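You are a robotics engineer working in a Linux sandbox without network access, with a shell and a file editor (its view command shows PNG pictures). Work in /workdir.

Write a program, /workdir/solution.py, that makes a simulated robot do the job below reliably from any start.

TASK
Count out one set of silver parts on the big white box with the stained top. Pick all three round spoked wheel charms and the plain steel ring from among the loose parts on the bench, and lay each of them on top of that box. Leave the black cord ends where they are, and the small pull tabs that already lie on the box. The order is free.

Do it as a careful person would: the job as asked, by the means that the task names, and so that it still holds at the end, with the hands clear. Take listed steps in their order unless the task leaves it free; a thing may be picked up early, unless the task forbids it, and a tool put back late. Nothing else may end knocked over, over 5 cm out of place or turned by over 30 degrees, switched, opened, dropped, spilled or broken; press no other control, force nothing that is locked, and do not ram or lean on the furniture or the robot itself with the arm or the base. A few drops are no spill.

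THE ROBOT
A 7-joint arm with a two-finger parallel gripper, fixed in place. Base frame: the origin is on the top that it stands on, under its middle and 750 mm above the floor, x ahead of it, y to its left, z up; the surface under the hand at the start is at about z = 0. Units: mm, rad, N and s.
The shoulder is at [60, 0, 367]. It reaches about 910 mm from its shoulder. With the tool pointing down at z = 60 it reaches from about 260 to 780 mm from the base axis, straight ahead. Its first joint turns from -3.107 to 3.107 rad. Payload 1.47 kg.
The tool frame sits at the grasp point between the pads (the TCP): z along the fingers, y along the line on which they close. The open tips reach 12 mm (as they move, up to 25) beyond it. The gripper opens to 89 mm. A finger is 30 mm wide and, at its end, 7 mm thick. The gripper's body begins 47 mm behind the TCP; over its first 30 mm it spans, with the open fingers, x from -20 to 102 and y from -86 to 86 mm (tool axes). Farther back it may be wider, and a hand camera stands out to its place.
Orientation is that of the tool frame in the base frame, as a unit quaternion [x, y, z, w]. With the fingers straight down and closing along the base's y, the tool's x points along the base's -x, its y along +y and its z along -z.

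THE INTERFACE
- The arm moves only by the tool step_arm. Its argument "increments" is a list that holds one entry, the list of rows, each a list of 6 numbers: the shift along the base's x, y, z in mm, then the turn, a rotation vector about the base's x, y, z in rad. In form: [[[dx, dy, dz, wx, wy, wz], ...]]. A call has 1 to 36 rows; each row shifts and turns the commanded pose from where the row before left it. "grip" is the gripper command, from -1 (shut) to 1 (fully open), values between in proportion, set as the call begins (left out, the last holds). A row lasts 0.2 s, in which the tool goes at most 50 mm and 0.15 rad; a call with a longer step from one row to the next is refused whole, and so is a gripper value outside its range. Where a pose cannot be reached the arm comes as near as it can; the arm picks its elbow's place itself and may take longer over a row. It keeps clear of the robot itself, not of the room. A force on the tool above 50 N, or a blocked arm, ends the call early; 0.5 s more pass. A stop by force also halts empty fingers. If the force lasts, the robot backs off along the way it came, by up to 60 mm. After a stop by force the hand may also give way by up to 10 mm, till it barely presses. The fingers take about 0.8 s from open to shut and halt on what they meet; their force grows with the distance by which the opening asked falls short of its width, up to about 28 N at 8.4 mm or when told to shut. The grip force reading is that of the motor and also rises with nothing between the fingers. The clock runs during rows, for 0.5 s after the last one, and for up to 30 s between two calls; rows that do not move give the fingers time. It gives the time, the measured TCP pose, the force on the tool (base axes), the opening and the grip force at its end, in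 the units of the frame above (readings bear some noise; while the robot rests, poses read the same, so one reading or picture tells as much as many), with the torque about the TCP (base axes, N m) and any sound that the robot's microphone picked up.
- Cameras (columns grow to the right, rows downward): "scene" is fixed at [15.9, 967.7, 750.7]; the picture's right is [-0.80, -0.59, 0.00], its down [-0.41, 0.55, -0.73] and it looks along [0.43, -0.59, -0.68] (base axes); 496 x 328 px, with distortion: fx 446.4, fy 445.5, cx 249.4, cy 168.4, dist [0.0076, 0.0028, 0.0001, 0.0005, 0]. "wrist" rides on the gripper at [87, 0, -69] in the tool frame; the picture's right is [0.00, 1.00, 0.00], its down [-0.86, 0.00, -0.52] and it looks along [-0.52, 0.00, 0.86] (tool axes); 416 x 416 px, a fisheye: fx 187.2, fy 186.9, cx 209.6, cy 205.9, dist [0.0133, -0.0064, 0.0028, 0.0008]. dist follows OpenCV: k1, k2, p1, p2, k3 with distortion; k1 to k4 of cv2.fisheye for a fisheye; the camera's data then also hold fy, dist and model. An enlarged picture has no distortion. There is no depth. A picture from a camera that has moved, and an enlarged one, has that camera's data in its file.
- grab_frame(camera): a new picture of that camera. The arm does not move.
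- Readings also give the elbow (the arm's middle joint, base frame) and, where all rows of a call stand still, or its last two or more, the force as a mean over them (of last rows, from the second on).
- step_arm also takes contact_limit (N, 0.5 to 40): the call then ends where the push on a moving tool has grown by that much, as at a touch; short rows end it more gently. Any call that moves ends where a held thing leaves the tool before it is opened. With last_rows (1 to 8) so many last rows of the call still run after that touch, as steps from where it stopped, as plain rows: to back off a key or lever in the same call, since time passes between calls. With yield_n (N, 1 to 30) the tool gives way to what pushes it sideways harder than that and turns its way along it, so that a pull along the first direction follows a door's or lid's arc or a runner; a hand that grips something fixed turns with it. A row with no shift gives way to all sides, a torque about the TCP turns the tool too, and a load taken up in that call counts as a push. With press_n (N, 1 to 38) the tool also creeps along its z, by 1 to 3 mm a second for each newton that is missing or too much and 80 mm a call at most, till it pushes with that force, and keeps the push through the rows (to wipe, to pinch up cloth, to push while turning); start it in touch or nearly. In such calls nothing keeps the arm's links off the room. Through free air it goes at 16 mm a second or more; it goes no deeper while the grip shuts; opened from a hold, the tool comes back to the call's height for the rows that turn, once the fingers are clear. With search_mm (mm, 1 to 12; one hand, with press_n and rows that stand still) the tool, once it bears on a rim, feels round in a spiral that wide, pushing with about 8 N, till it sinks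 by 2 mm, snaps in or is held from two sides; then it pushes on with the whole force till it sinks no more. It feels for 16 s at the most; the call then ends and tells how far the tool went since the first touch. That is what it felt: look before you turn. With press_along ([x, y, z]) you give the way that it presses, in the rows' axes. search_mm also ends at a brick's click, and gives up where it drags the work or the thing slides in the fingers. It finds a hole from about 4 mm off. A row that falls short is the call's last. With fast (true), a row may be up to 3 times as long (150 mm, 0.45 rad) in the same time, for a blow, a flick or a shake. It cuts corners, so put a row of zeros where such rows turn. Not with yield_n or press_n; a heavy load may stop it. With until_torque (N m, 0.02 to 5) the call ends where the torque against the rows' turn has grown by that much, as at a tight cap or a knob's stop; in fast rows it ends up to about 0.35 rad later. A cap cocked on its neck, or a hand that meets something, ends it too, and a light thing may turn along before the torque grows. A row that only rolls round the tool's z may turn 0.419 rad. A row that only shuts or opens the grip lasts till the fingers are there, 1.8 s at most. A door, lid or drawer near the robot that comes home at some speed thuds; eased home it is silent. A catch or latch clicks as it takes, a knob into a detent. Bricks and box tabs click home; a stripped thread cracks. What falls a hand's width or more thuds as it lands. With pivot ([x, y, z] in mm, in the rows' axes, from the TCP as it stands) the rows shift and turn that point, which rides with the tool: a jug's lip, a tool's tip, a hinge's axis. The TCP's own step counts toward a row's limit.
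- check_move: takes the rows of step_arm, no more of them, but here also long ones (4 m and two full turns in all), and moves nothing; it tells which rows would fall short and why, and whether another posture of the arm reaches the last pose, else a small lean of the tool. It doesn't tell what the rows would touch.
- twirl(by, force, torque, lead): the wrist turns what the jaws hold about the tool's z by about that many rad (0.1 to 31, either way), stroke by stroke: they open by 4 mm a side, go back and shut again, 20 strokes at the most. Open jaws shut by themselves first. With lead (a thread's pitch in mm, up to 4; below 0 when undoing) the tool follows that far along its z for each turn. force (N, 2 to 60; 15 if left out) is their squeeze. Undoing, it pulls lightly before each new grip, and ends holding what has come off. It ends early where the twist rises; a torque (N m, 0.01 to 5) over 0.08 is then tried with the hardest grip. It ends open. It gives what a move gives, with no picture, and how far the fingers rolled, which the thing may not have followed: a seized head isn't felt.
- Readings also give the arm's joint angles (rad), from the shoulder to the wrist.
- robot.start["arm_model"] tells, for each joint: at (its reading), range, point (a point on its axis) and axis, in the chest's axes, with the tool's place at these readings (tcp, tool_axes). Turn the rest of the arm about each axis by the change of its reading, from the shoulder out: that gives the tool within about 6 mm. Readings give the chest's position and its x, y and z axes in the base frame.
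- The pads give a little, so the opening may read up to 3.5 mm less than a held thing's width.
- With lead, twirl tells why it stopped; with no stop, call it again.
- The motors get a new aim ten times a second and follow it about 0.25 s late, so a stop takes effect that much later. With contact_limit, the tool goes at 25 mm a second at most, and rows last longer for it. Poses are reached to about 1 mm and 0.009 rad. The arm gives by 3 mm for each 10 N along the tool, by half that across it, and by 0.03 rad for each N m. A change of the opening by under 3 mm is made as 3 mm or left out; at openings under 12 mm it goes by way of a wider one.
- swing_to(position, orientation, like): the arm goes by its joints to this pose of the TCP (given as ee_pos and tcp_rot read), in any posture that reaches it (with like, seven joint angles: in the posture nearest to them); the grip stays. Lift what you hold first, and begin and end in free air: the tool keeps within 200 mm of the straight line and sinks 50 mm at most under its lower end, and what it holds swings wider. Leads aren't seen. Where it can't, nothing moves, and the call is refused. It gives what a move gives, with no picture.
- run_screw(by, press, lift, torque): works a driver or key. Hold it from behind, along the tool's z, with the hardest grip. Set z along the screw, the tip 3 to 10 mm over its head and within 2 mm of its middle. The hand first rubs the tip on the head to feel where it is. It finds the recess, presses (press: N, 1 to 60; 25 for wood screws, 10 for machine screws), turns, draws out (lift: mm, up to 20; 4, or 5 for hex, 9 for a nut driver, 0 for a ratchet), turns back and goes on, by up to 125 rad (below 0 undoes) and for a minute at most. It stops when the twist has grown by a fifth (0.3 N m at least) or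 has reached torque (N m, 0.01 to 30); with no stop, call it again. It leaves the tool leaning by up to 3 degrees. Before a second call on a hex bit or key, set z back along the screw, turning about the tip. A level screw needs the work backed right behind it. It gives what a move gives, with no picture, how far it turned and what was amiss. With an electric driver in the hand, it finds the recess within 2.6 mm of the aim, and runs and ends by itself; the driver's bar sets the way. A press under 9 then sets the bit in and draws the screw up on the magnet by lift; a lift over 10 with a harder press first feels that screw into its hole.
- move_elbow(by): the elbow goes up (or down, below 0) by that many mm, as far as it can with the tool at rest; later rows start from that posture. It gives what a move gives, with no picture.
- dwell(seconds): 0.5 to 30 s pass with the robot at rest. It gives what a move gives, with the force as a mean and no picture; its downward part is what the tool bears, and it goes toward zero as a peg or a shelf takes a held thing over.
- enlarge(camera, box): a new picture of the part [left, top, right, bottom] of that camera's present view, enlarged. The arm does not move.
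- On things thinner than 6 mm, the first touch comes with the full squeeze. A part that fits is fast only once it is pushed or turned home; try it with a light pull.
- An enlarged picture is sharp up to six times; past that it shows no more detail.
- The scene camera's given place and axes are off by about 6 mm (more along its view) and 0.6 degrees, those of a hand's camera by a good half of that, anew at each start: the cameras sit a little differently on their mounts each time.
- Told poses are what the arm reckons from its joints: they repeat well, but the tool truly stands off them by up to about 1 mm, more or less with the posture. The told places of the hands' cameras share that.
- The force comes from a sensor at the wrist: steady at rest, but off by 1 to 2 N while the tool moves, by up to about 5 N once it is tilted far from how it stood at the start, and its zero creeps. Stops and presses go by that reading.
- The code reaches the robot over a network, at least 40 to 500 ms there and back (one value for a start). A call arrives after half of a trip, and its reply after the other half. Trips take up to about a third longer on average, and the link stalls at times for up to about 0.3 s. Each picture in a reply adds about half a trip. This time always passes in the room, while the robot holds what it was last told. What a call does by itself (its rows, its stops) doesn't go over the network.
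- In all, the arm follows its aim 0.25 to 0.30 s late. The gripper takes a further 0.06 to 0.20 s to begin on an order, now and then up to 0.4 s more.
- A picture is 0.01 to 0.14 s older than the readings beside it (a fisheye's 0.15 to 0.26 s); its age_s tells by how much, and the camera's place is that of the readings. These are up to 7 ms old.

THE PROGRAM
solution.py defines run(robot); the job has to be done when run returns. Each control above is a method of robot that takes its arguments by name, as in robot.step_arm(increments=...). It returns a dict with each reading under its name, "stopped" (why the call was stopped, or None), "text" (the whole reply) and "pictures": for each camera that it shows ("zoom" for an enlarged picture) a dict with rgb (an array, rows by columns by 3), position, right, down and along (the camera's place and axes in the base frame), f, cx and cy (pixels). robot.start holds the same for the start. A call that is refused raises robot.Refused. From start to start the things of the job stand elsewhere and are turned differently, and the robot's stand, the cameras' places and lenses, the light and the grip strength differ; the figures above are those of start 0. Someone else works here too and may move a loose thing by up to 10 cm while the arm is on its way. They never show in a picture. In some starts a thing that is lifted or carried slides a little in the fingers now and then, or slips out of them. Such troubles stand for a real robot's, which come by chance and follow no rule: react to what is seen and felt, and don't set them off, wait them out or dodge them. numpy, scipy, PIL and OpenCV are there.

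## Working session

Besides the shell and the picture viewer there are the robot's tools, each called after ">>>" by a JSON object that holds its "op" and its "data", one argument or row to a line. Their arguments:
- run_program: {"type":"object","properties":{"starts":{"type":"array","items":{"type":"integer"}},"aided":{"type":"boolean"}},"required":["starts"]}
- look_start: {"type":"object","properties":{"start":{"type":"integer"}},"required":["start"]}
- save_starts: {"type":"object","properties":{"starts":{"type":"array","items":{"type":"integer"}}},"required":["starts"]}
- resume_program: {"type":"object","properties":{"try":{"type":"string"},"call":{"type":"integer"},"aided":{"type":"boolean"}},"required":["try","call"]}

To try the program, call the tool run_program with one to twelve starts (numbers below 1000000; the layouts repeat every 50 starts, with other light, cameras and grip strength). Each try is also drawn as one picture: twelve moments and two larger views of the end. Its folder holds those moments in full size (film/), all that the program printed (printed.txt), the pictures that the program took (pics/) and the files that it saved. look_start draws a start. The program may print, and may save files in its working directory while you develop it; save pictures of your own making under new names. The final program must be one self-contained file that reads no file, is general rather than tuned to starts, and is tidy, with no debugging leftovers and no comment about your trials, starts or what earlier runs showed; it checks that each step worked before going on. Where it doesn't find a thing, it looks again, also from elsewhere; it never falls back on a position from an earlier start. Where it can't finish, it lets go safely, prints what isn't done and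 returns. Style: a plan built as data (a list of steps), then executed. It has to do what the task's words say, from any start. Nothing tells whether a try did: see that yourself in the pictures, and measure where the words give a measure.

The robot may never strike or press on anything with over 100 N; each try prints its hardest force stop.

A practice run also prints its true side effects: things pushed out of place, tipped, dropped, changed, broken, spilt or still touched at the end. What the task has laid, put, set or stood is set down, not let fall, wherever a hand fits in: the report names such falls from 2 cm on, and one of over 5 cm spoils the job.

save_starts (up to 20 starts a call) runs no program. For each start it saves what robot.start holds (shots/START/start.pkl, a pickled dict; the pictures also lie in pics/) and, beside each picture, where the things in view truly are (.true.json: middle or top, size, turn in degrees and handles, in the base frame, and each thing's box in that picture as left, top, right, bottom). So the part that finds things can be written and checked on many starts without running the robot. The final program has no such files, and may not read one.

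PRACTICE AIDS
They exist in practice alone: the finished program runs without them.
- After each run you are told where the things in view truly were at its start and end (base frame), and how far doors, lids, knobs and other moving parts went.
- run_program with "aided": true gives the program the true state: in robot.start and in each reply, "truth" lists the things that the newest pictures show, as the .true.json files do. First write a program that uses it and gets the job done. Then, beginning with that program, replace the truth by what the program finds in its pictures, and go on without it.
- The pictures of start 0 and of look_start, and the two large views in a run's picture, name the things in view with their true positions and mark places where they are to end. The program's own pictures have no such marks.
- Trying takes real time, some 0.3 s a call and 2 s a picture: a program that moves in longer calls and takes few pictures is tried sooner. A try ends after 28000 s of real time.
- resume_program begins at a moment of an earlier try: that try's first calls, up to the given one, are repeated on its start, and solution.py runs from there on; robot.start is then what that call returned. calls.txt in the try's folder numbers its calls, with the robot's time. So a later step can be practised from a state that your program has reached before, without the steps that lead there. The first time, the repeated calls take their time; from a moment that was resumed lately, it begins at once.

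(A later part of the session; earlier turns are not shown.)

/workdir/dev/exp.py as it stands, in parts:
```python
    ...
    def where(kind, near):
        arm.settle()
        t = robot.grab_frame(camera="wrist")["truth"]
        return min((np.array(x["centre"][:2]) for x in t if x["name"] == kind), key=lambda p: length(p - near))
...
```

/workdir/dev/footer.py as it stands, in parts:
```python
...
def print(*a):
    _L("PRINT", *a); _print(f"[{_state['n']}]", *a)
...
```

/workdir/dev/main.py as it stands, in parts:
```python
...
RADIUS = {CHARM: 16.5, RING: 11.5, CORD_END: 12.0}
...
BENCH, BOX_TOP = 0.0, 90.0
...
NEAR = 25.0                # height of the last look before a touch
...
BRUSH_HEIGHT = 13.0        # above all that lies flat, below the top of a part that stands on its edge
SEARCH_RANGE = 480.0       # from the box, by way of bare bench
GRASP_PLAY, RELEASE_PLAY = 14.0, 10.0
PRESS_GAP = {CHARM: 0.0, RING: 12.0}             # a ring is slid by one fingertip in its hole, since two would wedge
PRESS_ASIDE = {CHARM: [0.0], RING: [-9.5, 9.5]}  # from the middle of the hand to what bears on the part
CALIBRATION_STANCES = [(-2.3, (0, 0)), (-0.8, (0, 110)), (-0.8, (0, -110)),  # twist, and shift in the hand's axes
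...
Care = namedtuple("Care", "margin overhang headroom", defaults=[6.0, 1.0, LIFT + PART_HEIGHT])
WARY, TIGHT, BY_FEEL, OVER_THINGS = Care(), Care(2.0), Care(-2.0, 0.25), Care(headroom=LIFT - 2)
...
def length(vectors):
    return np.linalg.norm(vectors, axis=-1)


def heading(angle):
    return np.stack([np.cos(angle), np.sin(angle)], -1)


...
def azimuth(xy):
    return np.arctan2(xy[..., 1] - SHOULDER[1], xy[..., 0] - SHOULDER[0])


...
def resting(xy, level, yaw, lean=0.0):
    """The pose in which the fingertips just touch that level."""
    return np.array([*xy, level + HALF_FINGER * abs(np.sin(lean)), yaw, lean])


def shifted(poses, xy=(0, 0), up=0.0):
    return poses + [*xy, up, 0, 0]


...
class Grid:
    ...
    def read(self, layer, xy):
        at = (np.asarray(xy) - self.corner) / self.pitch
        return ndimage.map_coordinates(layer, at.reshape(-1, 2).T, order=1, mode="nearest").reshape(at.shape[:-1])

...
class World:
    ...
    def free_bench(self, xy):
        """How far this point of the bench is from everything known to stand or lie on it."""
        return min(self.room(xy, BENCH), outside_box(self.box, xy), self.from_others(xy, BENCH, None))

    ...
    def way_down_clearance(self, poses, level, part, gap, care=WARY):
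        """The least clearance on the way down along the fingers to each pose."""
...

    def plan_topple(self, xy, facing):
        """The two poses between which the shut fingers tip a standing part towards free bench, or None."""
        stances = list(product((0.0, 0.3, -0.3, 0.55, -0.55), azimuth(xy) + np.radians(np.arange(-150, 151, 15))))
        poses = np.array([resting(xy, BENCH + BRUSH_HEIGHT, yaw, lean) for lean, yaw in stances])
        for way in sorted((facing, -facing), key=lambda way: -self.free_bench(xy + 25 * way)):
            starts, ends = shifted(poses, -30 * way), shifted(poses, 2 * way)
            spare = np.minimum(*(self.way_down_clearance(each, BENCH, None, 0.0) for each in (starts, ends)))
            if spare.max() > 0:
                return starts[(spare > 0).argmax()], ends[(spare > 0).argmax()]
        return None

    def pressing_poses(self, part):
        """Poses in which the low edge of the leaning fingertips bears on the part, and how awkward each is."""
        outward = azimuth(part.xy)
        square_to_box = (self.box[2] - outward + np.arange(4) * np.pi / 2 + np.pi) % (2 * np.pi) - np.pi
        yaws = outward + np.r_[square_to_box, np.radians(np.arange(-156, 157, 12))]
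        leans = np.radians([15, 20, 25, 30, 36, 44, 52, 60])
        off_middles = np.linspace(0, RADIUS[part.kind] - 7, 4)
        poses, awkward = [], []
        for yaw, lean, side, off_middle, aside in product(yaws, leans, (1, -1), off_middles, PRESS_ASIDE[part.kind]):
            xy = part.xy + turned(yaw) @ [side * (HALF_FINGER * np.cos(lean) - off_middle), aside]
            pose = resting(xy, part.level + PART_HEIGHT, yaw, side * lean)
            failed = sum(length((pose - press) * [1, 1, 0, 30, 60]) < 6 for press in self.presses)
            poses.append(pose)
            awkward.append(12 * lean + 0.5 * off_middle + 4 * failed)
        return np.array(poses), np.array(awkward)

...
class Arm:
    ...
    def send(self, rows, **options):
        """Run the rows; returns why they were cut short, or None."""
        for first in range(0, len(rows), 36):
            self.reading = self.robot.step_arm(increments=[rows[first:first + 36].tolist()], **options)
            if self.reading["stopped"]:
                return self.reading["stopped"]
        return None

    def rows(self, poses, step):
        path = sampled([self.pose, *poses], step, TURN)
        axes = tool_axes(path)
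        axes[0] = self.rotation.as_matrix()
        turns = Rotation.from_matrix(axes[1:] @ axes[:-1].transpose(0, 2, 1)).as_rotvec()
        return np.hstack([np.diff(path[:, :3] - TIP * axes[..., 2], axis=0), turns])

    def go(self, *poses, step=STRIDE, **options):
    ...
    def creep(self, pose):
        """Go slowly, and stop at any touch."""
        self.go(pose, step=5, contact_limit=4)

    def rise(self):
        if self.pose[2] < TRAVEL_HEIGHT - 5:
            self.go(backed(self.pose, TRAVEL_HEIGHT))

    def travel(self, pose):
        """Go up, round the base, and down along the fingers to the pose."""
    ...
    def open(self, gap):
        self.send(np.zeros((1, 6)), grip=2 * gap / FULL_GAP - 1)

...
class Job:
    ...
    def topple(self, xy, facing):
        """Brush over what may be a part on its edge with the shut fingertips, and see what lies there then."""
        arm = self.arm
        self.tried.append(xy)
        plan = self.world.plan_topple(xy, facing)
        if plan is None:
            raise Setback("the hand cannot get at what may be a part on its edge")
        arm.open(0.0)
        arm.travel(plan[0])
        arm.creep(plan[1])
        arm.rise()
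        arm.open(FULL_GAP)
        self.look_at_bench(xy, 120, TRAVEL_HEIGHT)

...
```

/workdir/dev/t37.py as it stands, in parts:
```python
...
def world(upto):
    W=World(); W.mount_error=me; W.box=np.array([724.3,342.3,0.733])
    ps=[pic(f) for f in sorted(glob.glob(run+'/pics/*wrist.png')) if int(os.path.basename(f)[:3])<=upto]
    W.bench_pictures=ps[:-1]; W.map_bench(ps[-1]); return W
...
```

>>> {"op": "run_program", "data": {
  "starts": [200,201,202,203,204,205,206,207,208,209,210,211],
  "aided": false
}}

```text
start 200: the program ran to its end; ended at 270 s after 152 calls; force stops 0; side effects: none; picture: runs/041_start200/film.png
truly, at the start (base frame, mm): wheel charm middle [360.0, 240.0, 2.0], turned -52.0 degrees; white counting box top top [671.0, 651.0, 90.0], turned -93.0 degrees; wheel charm middle [305.0, 581.0, 2.0], turned 147.0 degrees; wheel charm middle [416.0, 304.0, 2.0], turned -37.0 degrees; steel ring middle [348.0, 578.0, 2.0], turned 59.0 degrees; cord end middle [270.0, 400.0, 5.0], turned -50.0 degrees; small glue bottle middle [590.0, 113.0, 9.0], turned -109.0 degrees; open parts carton middle [677.0, 367.0, 72.0], turned -90.0 degrees; teardrop zip puller middle [651.0, 376.0, 14.0], turned -12.0 degrees; zip pull tab middle [684.0, 273.0, 14.0], turned -130.0 degrees; cord end middle [380.0, 530.0, 5.0], turned -90.0 degrees; zip pull tab middle [693.0, 349.0, 14.0], turned -139.0 degrees; zip pull tab middle [710.0, 325.0, 14.0], turned -135.0 degrees; blue tissue pack middle [714.0, 120.0, 23.0]; zip pull tab middle [641.0, 532.0, 91.0], turned -20.0 degrees; teardrop zip puller middle [689.0, 418.0, 14.0], turned -110.0 degrees
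truly, at the end (base frame, mm): wheel charm middle [652.0, 605.0, 92.0], turned -54.0 degrees; white counting box top top [671.0, 651.0, 90.0], turned -93.0 degrees; wheel charm middle [587.0, 606.0, 92.0], turned 149.0 degrees; wheel charm middle [631.0, 569.0, 92.0], turned -24.0 degrees; steel ring middle [582.0, 567.0, 92.0], turned 102.0 degrees; cord end middle [270.0, 400.0, 5.0], turned -50.0 degrees; long zip puller middle [560.0, 341.0, 17.0], turned 2.0 degrees; cord end middle [569.0, 287.0, 9.0], turned 36.0 degrees; cord end middle [550.0, 363.0, 9.0], turned 72.0 degrees; cord end middle [575.0, 261.0, 9.0], turned -50.0 degrees; cord end middle [570.0, 317.0, 9.0], turned -89.0 degrees; cord end middle [574.0, 303.0, 9.0], turned 24.0 degrees; zip pull tab middle [585.0, 266.0, 14.0], turned 9.0 degrees; cord end middle [579.0, 279.0, 9.0], turned 44.0 degrees; zip pull tab middle [582.0, 317.0, 15.0], turned -137.0 degrees; zip pull tab middle [556.0, 382.0, 11.0], turned -162.0 degrees
[152] steel ring: 1 of 1 on the box
[152] wheel charm: 3 of 3 on the box
calls 152 clock 270.1 slides 0

start 201: the program ran to its end; ended at 352 s after 200 calls; force stops 0; side effects: none; picture: runs/041_start201/film.png
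truly, at the start (base frame, mm): wheel charm middle [336.0, 299.0, 2.0], turned -132.0 degrees; white counting box top top [671.0, 651.0, 90.0], turned -93.0 degrees; wheel charm middle [307.0, 633.0, 2.0], turned 21.0 degrees; wheel charm middle [452.0, 320.0, 2.0], turned -85.0 degrees; steel ring middle [318.0, 544.0, 2.0], turned 110.0 degrees; cord end middle [270.0, 400.0, 5.0], turned -50.0 degrees; cord end middle [380.0, 530.0, 5.0], turned -90.0 degrees; cord end middle [550.0, 363.0, 9.0], turned 72.0 degrees; long zip puller middle [560.0, 341.0, 17.0], turned 2.0 degrees; cord end middle [543.0, 413.0, 9.0], turned 25.0 degrees; zip pull tab middle [556.0, 382.0, 11.0], turned -162.0 degrees; zip pull tab middle [574.0, 365.0, 16.0], turned -25.0 degrees; cord end middle [567.0, 400.0, 9.0], turned 15.0 degrees; teardrop zip puller middle [581.0, 374.0, 14.0], turned -148.0 degrees; zip pull tab middle [593.0, 331.0, 16.0], turned 10.0 degrees; zip pull tab middle [588.0, 401.0, 16.0], turned 170.0 degrees
truly, at the end (base frame, mm): wheel charm middle [653.0, 605.0, 92.0], turned -134.0 degrees; white counting box top top [671.0, 651.0, 90.0], turned -93.0 degrees; wheel charm middle [588.0, 616.0, 92.0], turned 18.0 degrees; wheel charm middle [630.0, 570.0, 92.0], turned -160.0 degrees; steel ring middle [581.0, 582.0, 92.0], turned 111.0 degrees; cord end middle [270.0, 400.0, 5.0], turned -50.0 degrees; long zip puller middle [560.0, 341.0, 17.0], turned 2.0 degrees; cord end middle [569.0, 287.0, 9.0], turned 36.0 degrees; cord end middle [550.0, 363.0, 9.0], turned 72.0 degrees; cord end middle [575.0, 261.0, 9.0], turned -50.0 degrees; cord end middle [570.0, 317.0, 9.0], turned -89.0 degrees; cord end middle [574.0, 303.0, 9.0], turned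 24.0 degrees; zip pull tab middle [585.0, 266.0, 14.0], turned 9.0 degrees; cord end middle [579.0, 279.0, 9.0], turned 44.0 degrees; zip pull tab middle [582.0, 317.0, 15.0], turned -137.0 degrees; zip pull tab middle [556.0, 382.0, 11.0], turned -162.0 degrees
[200] steel ring: 1 of 1 on the box
[200] wheel charm: 3 of 3 on the box
calls 200 clock 351.9 slides 1

start 202: the program ran to its end; ended at 399 s after 223 calls; force stops 0; side effects: none; picture: runs/041_start202/film.png
truly, at the start (base frame, mm): wheel charm middle [274.0, 214.0, 2.0], turned -38.0 degrees; white counting box top top [723.0, 340.0, 90.0], turned -138.0 degrees; wheel charm middle [445.0, 584.0, 2.0], turned -76.0 degrees; wheel charm middle [456.0, 510.0, 2.0], turned -159.0 degrees; steel ring middle [555.0, 548.0, 2.0], turned -34.0 degrees; cord end middle [431.0, 460.0, 5.0], turned -135.0 degrees; cord end middle [262.0, 446.0, 5.0], turned -95.0 degrees; long zip puller middle [425.0, 199.0, 17.0], turned -43.0 degrees; zip pull tab middle [452.0, 206.0, 16.0], turned -70.0 degrees; cord end middle [384.0, 179.0, 9.0], turned -16.0 degrees; cord end middle [385.0, 166.0, 9.0], turned 7.0 degrees; zip pull tab middle [441.0, 168.0, 16.0], turned -35.0 degrees; long zip puller middle [461.0, 173.0, 18.0], turned -20.0 degrees; zip pull tab middle [617.0, 276.0, 91.0], turned -65.0 degrees; cord end middle [393.0, 154.0, 9.0], turned -9.0 degrees; zip pull tab middle [524.0, 222.0, 13.0], turned 174.0 degrees
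truly, at the end (base frame, mm): wheel charm middle [698.0, 316.0, 92.0], turned -46.0 degrees; white counting box top top [723.0, 340.0, 90.0], turned -138.0 degrees; wheel charm middle [675.0, 357.0, 92.0], turned -84.0 degrees; wheel charm middle [607.0, 342.0, 92.0], turned -158.0 degrees; steel ring middle [633.0, 372.0, 92.0], turned -42.0 degrees; open parts carton middle [526.0, 135.0, 72.0], turned -135.0 degrees; long zip puller middle [425.0, 199.0, 17.0], turned -43.0 degrees; zip pull tab middle [423.0, 166.0, 15.0], turned 178.0 degrees; zip pull tab middle [441.0, 168.0, 16.0], turned -35.0 degrees; zip pull tab middle [414.0, 199.0, 14.0], turned 19.0 degrees; zip pull tab middle [414.0, 118.0, 16.0], turned -160.0 degrees; zip pull tab middle [389.0, 128.0, 14.0], turned -36.0 degrees; long zip puller middle [461.0, 173.0, 18.0], turned -20.0 degrees; zip pull tab middle [441.0, 155.0, 13.0], turned -17.0 degrees; zip pull tab middle [452.0, 206.0, 16.0], turned -70.0 degrees; cord end middle [397.0, 186.0, 9.0], turned -34.0 degrees
[127] lay wheel charm 2 of 3 on the box: stopped in row 6: the held thing left the tool; the commanded pose is now the measured one
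[223] steel ring: 1 of 1 on the box
[223] wheel charm: 3 of 3 on the box
calls 223 clock 399.3 slides 3

start 203: the program ran to its end; ended at 441 s after 211 calls; force stops 0; side effects: none; picture: runs/041_start203/film.png
truly, at the start (base frame, mm): wheel charm middle [339.0, 480.0, 2.0], turned 46.0 degrees; white counting box top top [671.0, 651.0, 90.0], turned -93.0 degrees; wheel charm middle [366.0, 639.0, 2.0], turned 74.0 degrees; wheel charm middle [431.0, 249.0, 2.0], turned -27.0 degrees; steel ring middle [450.0, 382.0, 2.0], turned -78.0 degrees; cord end middle [270.0, 400.0, 5.0], turned -50.0 degrees; long zip puller middle [560.0, 341.0, 17.0], turned 2.0 degrees; cord end middle [380.0, 530.0, 5.0], turned -90.0 degrees; teardrop zip puller middle [581.0, 374.0, 14.0], turned -148.0 degrees; zip pull tab middle [582.0, 317.0, 15.0], turned -137.0 degrees; zip pull tab middle [593.0, 331.0, 16.0], turned 10.0 degrees; zip pull tab middle [588.0, 401.0, 16.0], turned 170.0 degrees; cord end middle [595.0, 354.0, 9.0], turned 41.0 degrees; zip pull tab middle [585.0, 266.0, 14.0], turned 9.0 degrees; long zip puller middle [604.0, 348.0, 18.0], turned 25.0 degrees; zip pull tab middle [602.0, 322.0, 13.0], turned 28.0 degrees
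truly, at the end (base frame, mm): wheel charm middle [604.0, 584.0, 92.0], turned 47.0 degrees; white counting box top top [671.0, 651.0, 90.0], turned -93.0 degrees; wheel charm middle [590.0, 625.0, 92.0], turned 71.0 degrees; wheel charm middle [642.0, 625.0, 92.0], turned -42.0 degrees; steel ring middle [583.0, 556.0, 92.0], turned -86.0 degrees; cord end middle [270.0, 400.0, 5.0], turned -50.0 degrees; long zip puller middle [560.0, 341.0, 17.0], turned 2.0 degrees; cord end middle [570.0, 317.0, 9.0], turned -89.0 degrees; zip pull tab middle [556.0, 382.0, 11.0], turned -162.0 degrees; cord end middle [574.0, 303.0, 9.0], turned 24.0 degrees; cord end middle [566.0, 354.0, 9.0], turned -4.0 degrees; zip pull tab middle [582.0, 317.0, 15.0], turned -137.0 degrees; cord end middle [579.0, 279.0, 9.0], turned 44.0 degrees; zip pull tab middle [585.0, 266.0, 14.0], turned 9.0 degrees; zip pull tab middle [574.0, 365.0, 16.0], turned -25.0 degrees; cord end middle [380.0, 530.0, 5.0], turned -90.0 degrees
[81] lay steel ring 1 of 1 on the box: stopped in row 5: the held thing left the tool; the commanded pose is now the measured one
[211] steel ring: 1 of 1 on the box
[211] wheel charm: 3 of 3 on the box
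calls 211 clock 441.0 slides 2

start 204: the program ran to its end; ended at 300 s after 172 calls; force stops 0; side effects: none; picture: runs/041_start204/film.png
truly, at the start (base frame, mm): wheel charm middle [447.0, 404.0, 2.0], turned -164.0 degrees; white counting box top top [671.0, 651.0, 90.0], turned -93.0 degrees; wheel charm middle [346.0, 455.0, 2.0], turned 33.0 degrees; wheel charm middle [421.0, 269.0, 2.0], turned -126.0 degrees; steel ring middle [332.0, 357.0, 2.0], turned 35.0 degrees; zip pull tab middle [585.0, 266.0, 14.0], turned 9.0 degrees; cord end middle [569.0, 287.0, 9.0], turned 36.0 degrees; cord end middle [579.0, 279.0, 9.0], turned 44.0 degrees; zip pull tab middle [609.0, 276.0, 16.0], turned -115.0 degrees; zip pull tab middle [582.0, 317.0, 15.0], turned -137.0 degrees; long zip puller middle [560.0, 341.0, 17.0], turned 2.0 degrees; cord end middle [599.0, 281.0, 9.0], turned -36.0 degrees; zip pull tab middle [618.0, 285.0, 15.0], turned 164.0 degrees; cord end middle [603.0, 291.0, 9.0], turned -37.0 degrees; zip pull tab middle [593.0, 331.0, 16.0], turned 10.0 degrees; zip pull tab middle [602.0, 322.0, 13.0], turned 28.0 degrees
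truly, at the end (base frame, mm): wheel charm middle [617.0, 566.0, 92.0], turned 138.0 degrees; white counting box top top [671.0, 651.0, 90.0], turned -93.0 degrees; wheel charm middle [588.0, 615.0, 92.0], turned 33.0 degrees; wheel charm middle [643.0, 597.0, 92.0], turned -136.0 degrees; steel ring middle [582.0, 581.0, 92.0], turned 35.0 degrees; cord end middle [270.0, 400.0, 5.0], turned -50.0 degrees; long zip puller middle [560.0, 341.0, 17.0], turned 2.0 degrees; cord end middle [569.0, 287.0, 9.0], turned 36.0 degrees; cord end middle [575.0, 261.0, 9.0], turned -50.0 degrees; cord end middle [570.0, 317.0, 9.0], turned -89.0 degrees; cord end middle [574.0, 303.0, 9.0], turned 24.0 degrees; zip pull tab middle [585.0, 266.0, 14.0], turned 9.0 degrees; cord end middle [579.0, 279.0, 9.0], turned 44.0 degrees; zip pull tab middle [582.0, 317.0, 15.0], turned -137.0 degrees; zip pull tab middle [556.0, 382.0, 11.0], turned -162.0 degrees; cord end middle [566.0, 354.0, 9.0], turned -4.0 degrees
[172] steel ring: 1 of 1 on the box
[172] wheel charm: 3 of 3 on the box
calls 172 clock 300.4 slides 2

start 205: the program ran to its end; ended at 239 s after 142 calls; force stops 0; side effects: none; picture: runs/041_start205/film.png
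truly, at the start (base frame, mm): wheel charm middle [360.0, 439.0, 2.0], turned 39.0 degrees; white counting box top top [723.0, 340.0, 90.0], turned -138.0 degrees; wheel charm middle [559.0, 504.0, 2.0], turned 96.0 degrees; wheel charm middle [230.0, 347.0, 2.0], turned -7.0 degrees; steel ring middle [313.0, 404.0, 2.0], turned 169.0 degrees; zip pull tab middle [617.0, 276.0, 91.0], turned -65.0 degrees; open parts carton middle [526.0, 135.0, 72.0], turned -135.0 degrees; zip pull tab middle [488.0, 222.0, 16.0], turned 125.0 degrees; zip pull tab middle [505.0, 260.0, 14.0], turned 97.0 degrees; zip pull tab middle [452.0, 206.0, 16.0], turned -70.0 degrees; teardrop zip puller middle [463.0, 207.0, 14.0], turned 167.0 degrees; zip pull tab middle [451.0, 230.0, 11.0], turned 153.0 degrees; zip pull tab middle [523.0, 238.0, 14.0], turned -169.0 degrees; zip pull tab middle [677.0, 253.0, 91.0], turned 16.0 degrees; long zip puller middle [425.0, 199.0, 17.0], turned -43.0 degrees; cord end middle [481.0, 255.0, 9.0], turned -75.0 degrees
truly, at the end (base frame, mm): wheel charm middle [609.0, 346.0, 92.0], turned 38.0 degrees; white counting box top top [723.0, 340.0, 90.0], turned -138.0 degrees; wheel charm middle [654.0, 386.0, 92.0], turned 97.0 degrees; wheel charm middle [694.0, 320.0, 92.0], turned -6.0 degrees; steel ring middle [579.0, 326.0, 92.0], turned 170.0 degrees; open parts carton middle [526.0, 135.0, 72.0], turned -135.0 degrees; zip pull tab middle [414.0, 118.0, 16.0], turned -160.0 degrees; zip pull tab middle [441.0, 168.0, 16.0], turned -35.0 degrees; zip pull tab middle [423.0, 166.0, 15.0], turned 178.0 degrees; zip pull tab middle [426.0, 118.0, 15.0], turned 119.0 degrees; zip pull tab middle [389.0, 128.0, 14.0], turned -36.0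 degrees; long zip puller middle [425.0, 199.0, 17.0], turned -43.0 degrees; long zip puller middle [461.0, 173.0, 18.0], turned -20.0 degrees; zip pull tab middle [441.0, 155.0, 13.0], turned -17.0 degrees; teardrop zip puller middle [442.0, 144.0, 12.0], turned 35.0 degrees; zip pull tab middle [414.0, 199.0, 14.0], turned 19.0 degrees
[142] steel ring: 1 of 1 on the box
[142] wheel charm: 3 of 3 on the box
calls 142 clock 238.9 slides 0

start 206: the program ran to its end; ended at 260 s after 154 calls; force stops 0; side effects: none; picture: runs/041_start206/film.png
truly, at the start (base frame, mm): wheel charm middle [420.0, 511.0, 2.0], turned 11.0 degrees; white counting box top top [671.0, 652.0, 90.0], turned -93.0 degrees; wheel charm middle [412.0, 247.0, 2.0], turned -168.0 degrees; wheel charm middle [323.0, 367.0, 2.0], turned -31.0 degrees; steel ring middle [302.0, 608.0, 2.0], turned 96.0 degrees; small glue bottle middle [590.0, 113.0, 9.0], turned -109.0 degrees; cord end middle [636.0, 261.0, 9.0], turned -66.0 degrees; zip pull tab middle [643.0, 283.0, 15.0], turned 39.0 degrees; cord end middle [654.0, 258.0, 9.0], turned -44.0 degrees; zip pull tab middle [630.0, 312.0, 10.0], turned -1.0 degrees; long zip puller middle [604.0, 348.0, 18.0], turned 25.0 degrees; zip pull tab middle [655.0, 291.0, 14.0], turned -5.0 degrees; zip pull tab middle [628.0, 334.0, 15.0], turned -33.0 degrees; cord end middle [671.0, 256.0, 9.0], turned 73.0 degrees; cord end middle [667.0, 274.0, 9.0], turned 61.0 degrees; blue tissue pack middle [714.0, 120.0, 23.0]
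truly, at the end (base frame, mm): wheel charm middle [590.0, 602.0, 92.0], turned -60.0 degrees; white counting box top top [671.0, 652.0, 90.0], turned -93.0 degrees; wheel charm middle [637.0, 568.0, 92.0], turned -172.0 degrees; wheel charm middle [650.0, 608.0, 92.0], turned -26.0 degrees; steel ring middle [582.0, 564.0, 92.0], turned 96.0 degrees; cord end middle [270.0, 400.0, 5.0], turned -50.0 degrees; long zip puller middle [560.0, 342.0, 17.0], turned 2.0 degrees; cord end middle [569.0, 287.0, 9.0], turned 36.0 degrees; cord end middle [575.0, 261.0, 9.0], turned -50.0 degrees; cord end middle [570.0, 317.0, 9.0], turned -89.0 degrees; cord end middle [574.0, 303.0, 9.0], turned 24.0 degrees; zip pull tab middle [585.0, 266.0, 14.0], turned 9.0 degrees; cord end middle [579.0, 280.0, 9.0], turned 44.0 degrees; zip pull tab middle [582.0, 317.0, 15.0], turned -137.0 degrees; zip pull tab middle [556.0, 382.0, 11.0], turned -162.0 degrees; cord end middle [566.0, 354.0, 9.0], turned -4.0 degrees
[154] steel ring: 1 of 1 on the box
[154] wheel charm: 3 of 3 on the box
calls 154 clock 259.5 slides 0

start 207: the program ran to its end; ended at 261 s after 152 calls; force stops 0; side effects: none; picture: runs/041_start207/film.png
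truly, at the start (base frame, mm): wheel charm middle [397.0, 272.0, 2.0], turned 107.0 degrees; white counting box top top [671.0, 652.0, 90.0], turned -93.0 degrees; wheel charm middle [304.0, 545.0, 2.0], turned 26.0 degrees; wheel charm middle [407.0, 356.0, 2.0], turned 51.0 degrees; steel ring middle [441.0, 577.0, 2.0], turned 16.0 degrees; small glue bottle middle [590.0, 113.0, 9.0], turned -109.0 degrees; blue tissue pack middle [714.0, 120.0, 23.0]; zip pull tab middle [609.0, 276.0, 16.0], turned -115.0 degrees; zip pull tab middle [643.0, 283.0, 15.0], turned 39.0 degrees; zip pull tab middle [684.0, 274.0, 14.0], turned -130.0 degrees; teardrop zip puller middle [611.0, 314.0, 12.0], turned 80.0 degrees; zip pull tab middle [708.0, 277.0, 14.0], turned -105.0 degrees; zip pull tab middle [630.0, 312.0, 10.0], turned -1.0 degrees; zip pull tab middle [593.0, 331.0, 16.0], turned 10.0 degrees; long zip puller middle [560.0, 342.0, 17.0], turned 2.0 degrees; zip pull tab middle [699.0, 299.0, 14.0], turned -176.0 degrees
truly, at the end (base frame, mm): wheel charm middle [586.0, 602.0, 92.0], turned 109.0 degrees; white counting box top top [671.0, 652.0, 90.0], turned -93.0 degrees; wheel charm middle [648.0, 602.0, 92.0], turned 26.0 degrees; wheel charm middle [630.0, 566.0, 92.0], turned 39.0 degrees; steel ring middle [580.0, 567.0, 92.0], turned 17.0 degrees; cord end middle [270.0, 400.0, 5.0], turned -50.0 degrees; long zip puller middle [560.0, 342.0, 17.0], turned 2.0 degrees; cord end middle [569.0, 287.0, 9.0], turned 36.0 degrees; cord end middle [575.0, 261.0, 9.0], turned -50.0 degrees; cord end middle [570.0, 317.0, 9.0], turned -89.0 degrees; cord end middle [574.0, 303.0, 9.0], turned 24.0 degrees; zip pull tab middle [585.0, 266.0, 14.0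], turned 9.0 degrees; cord end middle [579.0, 280.0, 9.0], turned 44.0 degrees; zip pull tab middle [582.0, 317.0, 15.0], turned -137.0 degrees; zip pull tab middle [556.0, 382.0, 11.0], turned -162.0 degrees; cord end middle [566.0, 354.0, 9.0], turned -4.0 degrees
[152] steel ring: 1 of 1 on the box
[152] wheel charm: 3 of 3 on the box
calls 152 clock 261.2 slides 0

start 208: the program ran to its end; ended at 252 s after 142 calls; force stops 0; side effects: none; picture: runs/041_start208/film.png
truly, at the start (base frame, mm): wheel charm middle [300.0, 273.0, 2.0], turned 97.0 degrees; white counting box top top [723.0, 340.0, 90.0], turned -138.0 degrees; wheel charm middle [477.0, 482.0, 2.0], turned -166.0 degrees; wheel charm middle [342.0, 471.0, 2.0], turned -167.0 degrees; steel ring middle [254.0, 289.0, 2.0], turned 27.0 degrees; zip pull tab middle [414.0, 118.0, 16.0], turned -160.0 degrees; cord end middle [262.0, 446.0, 5.0], turned -95.0 degrees; long zip puller middle [461.0, 173.0, 18.0], turned -20.0 degrees; zip pull tab middle [443.0, 99.0, 15.0], turned -6.0 degrees; small glue bottle middle [285.0, 16.0, 9.0], turned -154.0 degrees; open parts carton middle [526.0, 135.0, 72.0], turned -135.0 degrees; zip pull tab middle [481.0, 100.0, 14.0], turned -151.0 degrees; cord end middle [444.0, 60.0, 9.0], turned 28.0 degrees; cord end middle [431.0, 460.0, 5.0], turned -135.0 degrees; zip pull tab middle [465.0, 63.0, 14.0], turned -175.0 degrees; zip pull tab middle [504.0, 104.0, 15.0], turned -12.0 degrees
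truly, at the end (base frame, mm): wheel charm middle [694.0, 319.0, 92.0], turned -39.0 degrees; white counting box top top [723.0, 340.0, 90.0], turned -138.0 degrees; wheel charm middle [615.0, 350.0, 92.0], turned -166.0 degrees; wheel charm middle [649.0, 379.0, 92.0], turned -166.0 degrees; steel ring middle [583.0, 327.0, 92.0], turned 57.0 degrees; open parts carton middle [526.0, 135.0, 72.0], turned -135.0 degrees; zip pull tab middle [414.0, 118.0, 16.0], turned -160.0 degrees; zip pull tab middle [423.0, 166.0, 15.0], turned 178.0 degrees; zip pull tab middle [441.0, 168.0, 16.0], turned -35.0 degrees; zip pull tab middle [426.0, 118.0, 15.0], turned 119.0 degrees; zip pull tab middle [389.0, 128.0, 14.0], turned -36.0 degrees; long zip puller middle [425.0, 199.0, 17.0], turned -43.0 degrees; long zip puller middle [461.0, 173.0, 18.0], turned -20.0 degrees; zip pull tab middle [441.0, 155.0, 13.0], turned -17.0 degrees; teardrop zip puller middle [442.0, 144.0, 12.0], turned 35.0 degrees; zip pull tab middle [414.0, 199.0, 14.0], turned 19.0 degrees
[142] steel ring: 1 of 1 on the box
[142] wheel charm: 3 of 3 on the box
calls 142 clock 252.2 slides 0

start 209: the program ran to its end; ended at 389 s after 197 calls; force stops 0; side effects: none; picture: runs/041_start209/film.png
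truly, at the start (base frame, mm): wheel charm middle [445.0, 545.0, 2.0], turned -92.0 degrees; white counting box top top [671.0, 651.0, 90.0], turned -93.0 degrees; wheel charm middle [394.0, 241.0, 2.0], turned -80.0 degrees; wheel charm middle [418.0, 318.0, 2.0], turned -133.0 degrees; steel ring middle [329.0, 286.0, 2.0], turned 88.0 degrees; small glue bottle middle [590.0, 113.0, 9.0], turned -109.0 degrees; blue tissue pack middle [714.0, 120.0, 23.0]; cord end middle [654.0, 258.0, 9.0], turned -44.0 degrees; cord end middle [671.0, 256.0, 9.0], turned 73.0 degrees; zip pull tab middle [643.0, 283.0, 15.0], turned 39.0 degrees; cord end middle [667.0, 274.0, 9.0], turned 61.0 degrees; zip pull tab middle [655.0, 291.0, 14.0], turned -5.0 degrees; zip pull tab middle [684.0, 273.0, 14.0], turned -130.0 degrees
truly, at the end (base frame, mm): wheel charm middle [589.0, 626.0, 92.0], turned -168.0 degrees; white counting box top top [671.0, 651.0, 90.0], turned -93.0 degrees; wheel charm middle [629.0, 636.0, 92.0], turned -80.0 degrees; wheel charm middle [612.0, 586.0, 92.0], turned -146.0 degrees; steel ring middle [579.0, 566.0, 92.0], turned 55.0 degrees; cord end middle [270.0, 400.0, 5.0], turned -50.0 degrees; long zip puller middle [560.0, 341.0, 17.0], turned 2.0 degrees; cord end middle [570.0, 317.0, 9.0], turned -89.0 degrees; zip pull tab middle [556.0, 382.0, 11.0], turned -162.0 degrees; cord end middle [574.0, 303.0, 9.0], turned 24.0 degrees; cord end middle [566.0, 354.0, 9.0], turned -4.0 degrees; zip pull tab middle [582.0, 317.0, 15.0], turned -137.0 degrees; cord end middle [579.0, 279.0, 9.0], turned 44.0 degrees; zip pull tab middle [585.0, 266.0, 14.0], turned 9.0 degrees; zip pull tab middle [574.0, 365.0, 16.0], turned -25.0 degrees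; cord end middle [380.0, 530.0, 5.0], turned -90.0 degrees
[67] lay steel ring 1 of 1 on the box: stopped in row 14: the held thing left the tool; the commanded pose is now the measured one
[197] steel ring: 1 of 1 on the box
[197] wheel charm: 3 of 3 on the box
calls 197 clock 388.6 slides 1

start 210: the program ran to its end; ended at 274 s after 154 calls; force stops 0; side effects: none; picture: runs/041_start210/film.png
truly, at the start (base frame, mm): wheel charm middle [315.0, 262.0, 2.0], turned -3.0 degrees; white counting box top top [671.0, 652.0, 90.0], turned -93.0 degrees; wheel charm middle [315.0, 560.0, 2.0], turned -113.0 degrees; wheel charm middle [434.0, 270.0, 2.0], turned 153.0 degrees; steel ring middle [432.0, 555.0, 2.0], turned -99.0 degrees; small glue bottle middle [590.0, 113.0, 9.0], turned -109.0 degrees; blue tissue pack middle [714.0, 120.0, 23.0]; zip pull tab middle [609.0, 276.0, 16.0], turned -115.0 degrees; cord end middle [599.0, 281.0, 9.0], turned -35.0 degrees; zip pull tab middle [618.0, 285.0, 15.0], turned 164.0 degrees; zip pull tab middle [643.0, 283.0, 15.0], turned 39.0 degrees; cord end middle [671.0, 256.0, 9.0], turned 73.0 degrees; cord end middle [667.0, 274.0, 9.0], turned 61.0 degrees; zip pull tab middle [655.0, 291.0, 14.0], turned -5.0 degrees; teardrop zip puller middle [611.0, 314.0, 12.0], turned 80.0 degrees; zip pull tab middle [684.0, 274.0, 14.0], turned -130.0 degrees
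truly, at the end (base frame, mm): wheel charm middle [656.0, 610.0, 92.0], turned -3.0 degrees; white counting box top top [671.0, 652.0, 90.0], turned -93.0 degrees; wheel charm middle [617.0, 563.0, 92.0], turned -111.0 degrees; wheel charm middle [609.0, 608.0, 92.0], turned 33.0 degrees; steel ring middle [582.0, 582.0, 92.0], turned -98.0 degrees; cord end middle [270.0, 400.0, 5.0], turned -50.0 degrees; long zip puller middle [560.0, 342.0, 17.0], turned 2.0 degrees; cord end middle [569.0, 287.0, 9.0], turned 36.0 degrees; cord end middle [575.0, 261.0, 9.0], turned -50.0 degrees; cord end middle [570.0, 317.0, 9.0], turned -89.0 degrees; cord end middle [574.0, 303.0, 9.0], turned 24.0 degrees; zip pull tab middle [585.0, 266.0, 14.0], turned 9.0 degrees; cord end middle [579.0, 280.0, 9.0], turned 44.0 degrees; zip pull tab middle [582.0, 317.0, 15.0], turned -137.0 degrees; zip pull tab middle [556.0, 382.0, 11.0], turned -162.0 degrees; cord end middle [566.0, 354.0, 9.0], turned -4.0 degrees
[154] steel ring: 1 of 1 on the box
[154] wheel charm: 3 of 3 on the box
calls 154 clock 274.2 slides 0

start 211: the program ran to its end; ended at 327 s after 152 calls; force stops 0; side effects: none; picture: runs/041_start211/film.png
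truly, at the start (base frame, mm): wheel charm middle [361.0, 264.0, 2.0], turned 151.0 degrees; white counting box top top [671.0, 651.0, 90.0], turned -93.0 degrees; wheel charm middle [343.0, 330.0, 2.0], turned 126.0 degrees; wheel charm middle [441.0, 501.0, 2.0], turned -30.0 degrees; steel ring middle [314.0, 424.0, 2.0], turned 158.0 degrees; cord end middle [270.0, 400.0, 5.0], turned -50.0 degrees; cord end middle [545.0, 298.0, 9.0], turned 29.0 degrees; cord end middle [549.0, 312.0, 9.0], turned 11.0 degrees; cord end middle [555.0, 289.0, 9.0], turned 52.0 degrees; long zip puller middle [560.0, 341.0, 17.0], turned 2.0 degrees; cord end middle [569.0, 287.0, 9.0], turned 36.0 degrees; cord end middle [380.0, 530.0, 5.0], turned -90.0 degrees; cord end middle [579.0, 279.0, 9.0], turned 44.0 degrees; zip pull tab middle [585.0, 266.0, 14.0], turned 9.0 degrees; zip pull tab middle [593.0, 331.0, 16.0], turned 10.0 degrees; zip pull tab middle [609.0, 276.0, 16.0], turned -115.0 degrees
truly, at the end (base frame, mm): wheel charm middle [625.0, 564.0, 92.0], turned 148.0 degrees; white counting box top top [671.0, 651.0, 90.0], turned -93.0 degrees; wheel charm middle [649.0, 598.0, 92.0], turned 118.0 degrees; wheel charm middle [588.0, 600.0, 92.0], turned -151.0 degrees; steel ring middle [580.0, 566.0, 92.0], turned 159.0 degrees; cord end middle [270.0, 400.0, 5.0], turned -50.0 degrees; cord end middle [545.0, 298.0, 9.0], turned 29.0 degrees; cord end middle [549.0, 312.0, 9.0], turned 11.0 degrees; cord end middle [555.0, 289.0, 9.0], turned 52.0 degrees; long zip puller middle [560.0, 341.0, 17.0], turned 2.0 degrees; cord end middle [569.0, 287.0, 9.0], turned 36.0 degrees; cord end middle [575.0, 261.0, 9.0], turned -50.0 degrees; cord end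 middle [570.0, 317.0, 9.0], turned -89.0 degrees; cord end middle [574.0, 303.0, 9.0], turned 24.0 degrees; zip pull tab middle [585.0, 266.0, 14.0], turned 9.0 degrees; cord end middle [579.0, 279.0, 9.0], turned 44.0 degrees
[152] steel ring: 1 of 1 on the box
[152] wheel charm: 3 of 3 on the box
calls 152 clock 326.3 slides 0
```

```bash
cd /workdir && cp dev/main.py solution.py; grep -H -A3 "left the tool; " runs/041_*/log.txt | grep -v PRINT | cut -c1-260 | head -40
```

```text
runs/041_start202/log.txt:[127 t=225.6] send 11 {} -> [548.31 461.85  35.8    0.53  -0.01] gap 0.0 F [0.1, -1.2, 0.4] stopped in row 6: the held thing left the tool; the commande
runs/041_start202/log.txt-[127 t=225.6] GO FAILED to [675.53 356.95 106.     0.53   0.  ] at [548.31 461.85  35.8    0.53  -0.01] az 0.7575525572179524 wrist 635.6131031955712 J [0.611, 1.087, 0.232, 1.171, -0.255, 0.916, 0.353] elbow [285.2, 172.2, 457.8] clo
runs/041_start202/log.txt-[136 t=233.0] box [723.97 340.34   0.73]  wh(608,342)s0.83eNone st(633,372)s0.77eNone tabs 604
runs/041_start202/log.txt-[140 t=241.2] bench [273.55 213.98] 105 wh(275,213)s0.73eNone co(432,459)
runs/041_start202/log.txt-[140 t=241.2] lay [697.96 316.92  90.     0.46   0.  ]
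--
runs/041_start203/log.txt:[81 t=171.6] send 12 {} -> [440.02 514.04  15.34   0.84   0.14] gap 0.0 F [0.6, 0.0, -0.1] stopped in row 5: the held thing left the tool; the commande
runs/041_start203/log.txt-[81 t=171.6] GO FAILED to [584.49 581.85 109.88   0.84   0.26] at [440.02 514.04  15.34   0.84   0.14] az 0.9341956786096036 wrist 640.0601071161263 J [1.14, 0.929, -0.227, 1.6, 0.321, 0.506, -0.093] elbow [182.1, 236.0, 501.0] clock:
runs/041_start203/log.txt-[90 t=180.8] box [672.74 653.08   1.52]   tabs 492
runs/041_start203/log.txt-[94 t=192.0] bench [436. 516.] 145 wh(341,481)s0.81eNone wh(368,639)s0.78eNone co(382,531) st(415,449)s0.76eNone wh(433,254)s0.83eNone co(273,404)
runs/041_start203/log.txt-[98 t=199.9] bench [415.37 449.  ] 105 wh(341,481)s0.81eNone co(382,531) st(415,450)s0.78eNone wh(368,639)s0.78eNone wh(433,254)s0.83eNone co(273,404)
--
runs/041_start209/log.txt:[67 t=125.1] send 17 {} -> [488.53 614.94  56.62   0.84   0.26] gap 0.0 F [-0.1, -0.3, 0.4] stopped in row 14: the held thing left the tool; the command
runs/041_start209/log.txt-[67 t=125.1] GO FAILED to [581.3  581.18 109.88   0.84   0.26] at [488.53 614.94  56.62   0.84   0.26] az 0.9621751144393956 wrist 637.433334124841 J [0.969, 1.129, 0.003, 1.091, -0.07, 0.663, 0.183] elbow [222.1, 236.9, 444.9] clock:
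runs/041_start209/log.txt-[76 t=135.0] box [668.8  652.15   1.52]   tabs 513
runs/041_start209/log.txt-[80 t=144.3] bench [448. 608.] 145 wh(443,544)s0.81eNone co(379,530) st(470,624)s0.81eNone wh(416,317)s0.82eNone wh(392,240)s0.75eNone
runs/041_start209/log.txt-[84 t=150.8] bench [470.49 623.65] 105 wh(443,544)s0.77eNone st(470,624)s0.81eNone co(379,530) wh(416,317)s0.82eNone wh(392,240)s0.75eNone
```

```bash
cd /workdir/dev && python3 - <<'EOF'
s=open('main.py').read()
a=s.index('    def plan_topple(self, xy, facing):'); b=s.index('    def pressing_poses(self, part):')
s=s[:a]+'''    def yaws_at(self, xy):
        """Headings for the hand at this place: square to the box's walls, and all round in small steps."""
        outward = azimuth(xy)
        square_to_box = (self.box[2] - outward + np.arange(4) * np.pi / 2 + np.pi) % (2 * np.pi) - np.pi
        return outward + np.r_[square_to_box, np.radians(np.arange(-156, 157, 12))]

    def plan_topple(self, xy, facing):
        """Where the shut fingertips come down behind a standing part, or else on it, and the shift that tips it."""
        stances = product(np.r_[0, np.ravel([LEANS, -LEANS], "F")], self.yaws_at(xy))
        poses = np.array([resting(xy, BENCH + BRUSH_HEIGHT, yaw, lean) for lean, yaw in stances])
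        ways = sorted((facing, -facing), key=lambda way: -self.free_bench(xy + 25 * way))
        for way, run_up in product(ways, (30, 22, 15, 10, 5, 0, -6)):
            starts, shift = shifted(poses, -run_up * way), (run_up + 15) * way
            spare = np.minimum(*(self.way_down_clearance(each, BENCH, None, 0.0, TIGHT)
                                 for each in (starts, shifted(starts, shift), shifted(starts, up=NEAR))))
            if spare.max() > 0:
                return starts[np.where(spare > 0, np.minimum(spare, 6) - 8 * np.abs(poses[:, 4]), -99).argmax()], shift
        return None

'''+s[b:]
s=s.replace('''        outward = azimuth(part.xy)
        square_to_box = (self.box[2] - outward + np.arange(4) * np.pi / 2 + np.pi) % (2 * np.pi) - np.pi
        yaws = outward + np.r_[square_to_box, np.radians(np.arange(-156, 157, 12))]
        leans = np.radians([15, 20, 25, 30, 36, 44, 52, 60])
        off_middles = np.linspace(0, RADIUS[part.kind] - 7, 4)
''','''        yaws, off_middles = self.yaws_at(part.xy), np.linspace(0, RADIUS[part.kind] - 7, 4)
''').replace('product(yaws, leans, (1, -1), off_middles','product(yaws, LEANS, (1, -1), off_middles')
s=s.replace('''GRASP_PLAY, RELEASE_PLAY = 14.0, 10.0
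''','''GRASP_PLAY, RELEASE_PLAY = 14.0, 10.0
LEANS = np.radians([15, 20, 25, 30, 36, 44, 52, 60])  # for working with the fingertips near a wall or far out
''')
s=s.replace('''        arm.open(0.0)
        arm.travel(plan[0])
        arm.creep(plan[1])
        arm.rise()
''','''        start, shift = plan
        arm.open(0.0)
        arm.travel(shifted(start, up=NEAR))
        arm.send(arm.rows([start], 3), contact_limit=3)
        arm.go(shifted(arm.pose, shift, up=-2), step=5, contact_limit=8)
        arm.rise()
''')
open('main.py','w').write(s)
EOF
cat > t38.py <<'EOF'
from t37 import *
W=world(233); W.things=[]
u,v=heading(W.box[2]),heading(W.box[2]+np.pi/2)
for rel in (0,45,90):
  print('plane turned',rel)
  for d in (8,15,20,25,35,50,70,100):
    row=''
    for a in (-150,-100,-50,0,50,100,140):
        xy=W.box[:2]+a*u+(120+d)*v; f=heading(W.box[2]+np.pi/2+np.radians(rel)); t=time.time()
        r=W.plan_topple(xy,f)
        row+='         .' if r is None else f"  {'A' if r[1]@v>-1 else 'T'}{length(r[1])-15:3.0f}/{np.degrees(r[0][4]):3.0f}"
    print(f'{d:4d}',row,round(time.time()-t,1))
print(W.plan_topple(np.array([702.4,517.9]),np.array([.63,-.78])),W.plan_topple(np.array([701.7,518.2]),np.array([.49,-.87])))
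EOF
python3 t38.py
```

```text
plane turned 0
   8          .  A -6/ 60  A -6/ 44  A -6/ 60  A -6/ 60         .         . 1.4
  15   A  0/ 60  A  5/ 60  A  0/ 44  A  0/ 60  A  0/ 60         .         . 1.6
  20   A  5/ 60  A 10/ 60  A  5/ 44  A  5/ 60  A  5/ 60         .         . 1.3
  25   A 10/ 60  A 15/ 60  A 10/ 36  A 10/ 60  A 10/ 60  A -6/ 60         . 1.6
  35   A 15/-36  A 22/ 60  A 22/ 60  A 22/ 60  A 15/ 60  A  5/ 60         . 1.4
  50   A 30/-36  A 30/ 36  A 30/ 15  A 30/ 44  A 30/ 60  A 15/ 60         . 1.4
  70   A 30/-30  A 30/ 15  A 30/  0  A 30/ 15  A 30/ 36  A 30/ 60         . 1.4
 100   A 30/-15  A 30/  0  A 30/  0  A 30/ 15  A 30/ 15  A 30/ 30         . 1.3
plane turned 45
   8          .  A -6/ 60  A -6/ 52  A -6/ 60         .         .         . 1.4
  15   A  0/ 60  A  5/ 60  A  5/ 60  A  0/ 60  A  0/ 60         .         . 1.3
  20   A 10/ 60  A 10/ 60  A 10/ 60  A 10/ 60  A  5/ 60         .         . 1.5
  25   A 15/ 60  A 15/ 60  A 15/-36  A 15/ 60  A 10/ 60  A -6/ 60         . 1.5
  35   A 30/ 60  A 30/ 60  A 30/ 60  A 30/ 60  A 22/ 60  A  5/ 60         . 1.6
  50   A 30/-25  A 30/ 15  A 30/ 15  A 30/ 36  A 30/ 52  A 10/ 60         . 1.5
  70   A 30/-15  A 30/  0  A 30/  0  A 30/ 20  A 30/ 36  A 30/ 60         . 1.5
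 100   A 30/ 15  A 30/  0  A 30/  0  A 30/ 15  A 30/ 20  A 30/ 44         . 1.3
plane turned 90
   8          .         .         .         .         .         .         . 1.1
  15   A -0/ 60  A 30/ 60  A 30/ 30  A 30/ 60  A 30/ 60         .         . 1.4
  20   A  5/ 60  A 30/ 52  A 30/ 15  A 30/ 44  A 30/ 60         .         . 1.3
  25   A 10/ 60  A 30/-30  A 30/ 15  A 30/ 36  A 30/ 52         .         . 1.2
  35   A 30/-36  A 30/-30  A 30/ 15  A 30/ 25  A 30/ 44  A  5/ 60         . 1.4
  50   A 30/-36  A 30/-15  A 30/  0  A 30/ 15  A 30/ 36  A 30/ 60         . 1.3
  70   A 30/-25  A 30/  0  A 30/  0  A 30/ 15  A 30/ 20  A 30/ 36         . 1.3
 100   A 30/ 15  A 30/  0  A 30/  0  A 30/ 15  A 30/ 20  A 30/ 36         . 1.2
(array([698.62, 522.58,  25.99,   0.05,   1.05]), array([-5.67,  7.02])) (array([698.76, 523.42,  25.99,   0.05,   1.05]), array([-4.41,  7.83]))
```

```bash
cd /workdir/dev && cat > t39.py <<'EOF'
from t37 import *
import main
W=world(233); W.things=[]
u,v=heading(W.box[2]),heading(W.box[2]+np.pi/2)
for h,care in ((13,TIGHT),(21,TIGHT),(27,TIGHT),(21,Care(0.0)),(27,Care(0.0))):
  main.BRUSH_HEIGHT=h; main.TIGHT=care
  print(h,care)
  for d in (8,15,25,35):
    row=''
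    for a in (-150,-50,50,100,120):
        xy=W.box[:2]+a*u+(120+d)*v; f=heading(W.box[2]+np.pi/2)
        r=W.plan_topple(xy,f)
        row+='              .' if r is None else f"  {'A' if r[1]@v>-1 else 'T'}{length(r[1])-15:3.0f}/{np.degrees(r[0][4]):3.0f}/{heading(r[0][3])@-v:5.2f}"
    print(f'{d:4d}',row)
EOF
python3 t39.py
```

```text
13 Care(margin=2.0, overhang=1.0, headroom=20.0)
   8               .  A -6/ 44/ 1.00  A -6/ 60/ 0.79              .              .
  15   A  0/ 60/ 0.98  A  0/ 44/ 1.00  A  0/ 60/ 0.79              .              .
  25   A 10/ 60/ 0.98  A 10/ 36/ 1.00  A 10/ 60/ 0.78  A -6/ 60/ 0.63              .
  35   A 15/-36/-0.93  A 22/ 60/ 0.97  A 15/ 60/ 0.77  A  5/ 60/ 0.62              .
21 Care(margin=2.0, overhang=1.0, headroom=20.0)
   8               .  A -6/ 44/ 1.00  A -6/ 60/ 0.79              .              .
  15   A -6/-30/-0.92  A  0/ 44/ 1.00  A  0/ 60/ 0.79              .              .
  25   A  5/-30/-0.92  A 10/ 36/ 1.00  A 10/ 60/ 0.78  A -6/ 60/ 0.63              .
  35   A 15/-30/-0.93  A 22/ 60/ 0.97  A 15/ 60/ 0.77  A  5/ 60/ 0.62              .
27 Care(margin=2.0, overhang=1.0, headroom=20.0)
   8               .  A -6/ 44/ 1.00  A -6/ 60/ 0.79              .              .
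  15   A -6/ 60/ 0.98  A  0/ 44/ 1.00  A  0/ 60/ 0.79              .              .
  25   A  5/ 60/ 0.98  A 10/ 36/ 1.00  A 10/ 60/ 0.78  A -6/ 60/ 0.63              .
  35   A 15/ 60/ 0.99  A 22/ 60/ 0.97  A 15/ 60/ 0.77  A  5/ 60/ 0.62              .
21 Care(margin=0.0, overhang=1.0, headroom=20.0)
   8               .  A -6/ 44/ 1.00  A -6/ 60/ 0.79              .              .
  15   A -6/-30/-0.92  A  5/ 60/ 0.97  A  0/ 60/ 0.79              .              .
  25   A  5/-30/-0.92  A 15/ 60/ 0.97  A 10/ 60/ 0.78  A -6/ 60/ 0.63              .
  35   A 15/-30/-0.93  A 22/ 36/ 1.00  A 15/ 60/ 0.77  A  5/ 60/ 0.62  A -6/ 60/ 0.44
27 Care(margin=0.0, overhang=1.0, headroom=20.0)
   8               .  A -6/ 44/ 1.00  A -6/ 60/ 0.79              .              .
  15   A -6/ 60/ 0.98  A  5/ 60/ 0.97  A  0/ 60/ 0.79              .              .
  25   A  5/ 60/ 0.98  A 15/ 60/ 0.97  A 10/ 60/ 0.78  A -6/ 60/ 0.63              .
  35   A 15/ 60/ 0.99  A 22/ 36/ 1.00  A 15/ 60/ 0.77  A  5/ 60/ 0.62  A -6/ 60/ 0.44
```

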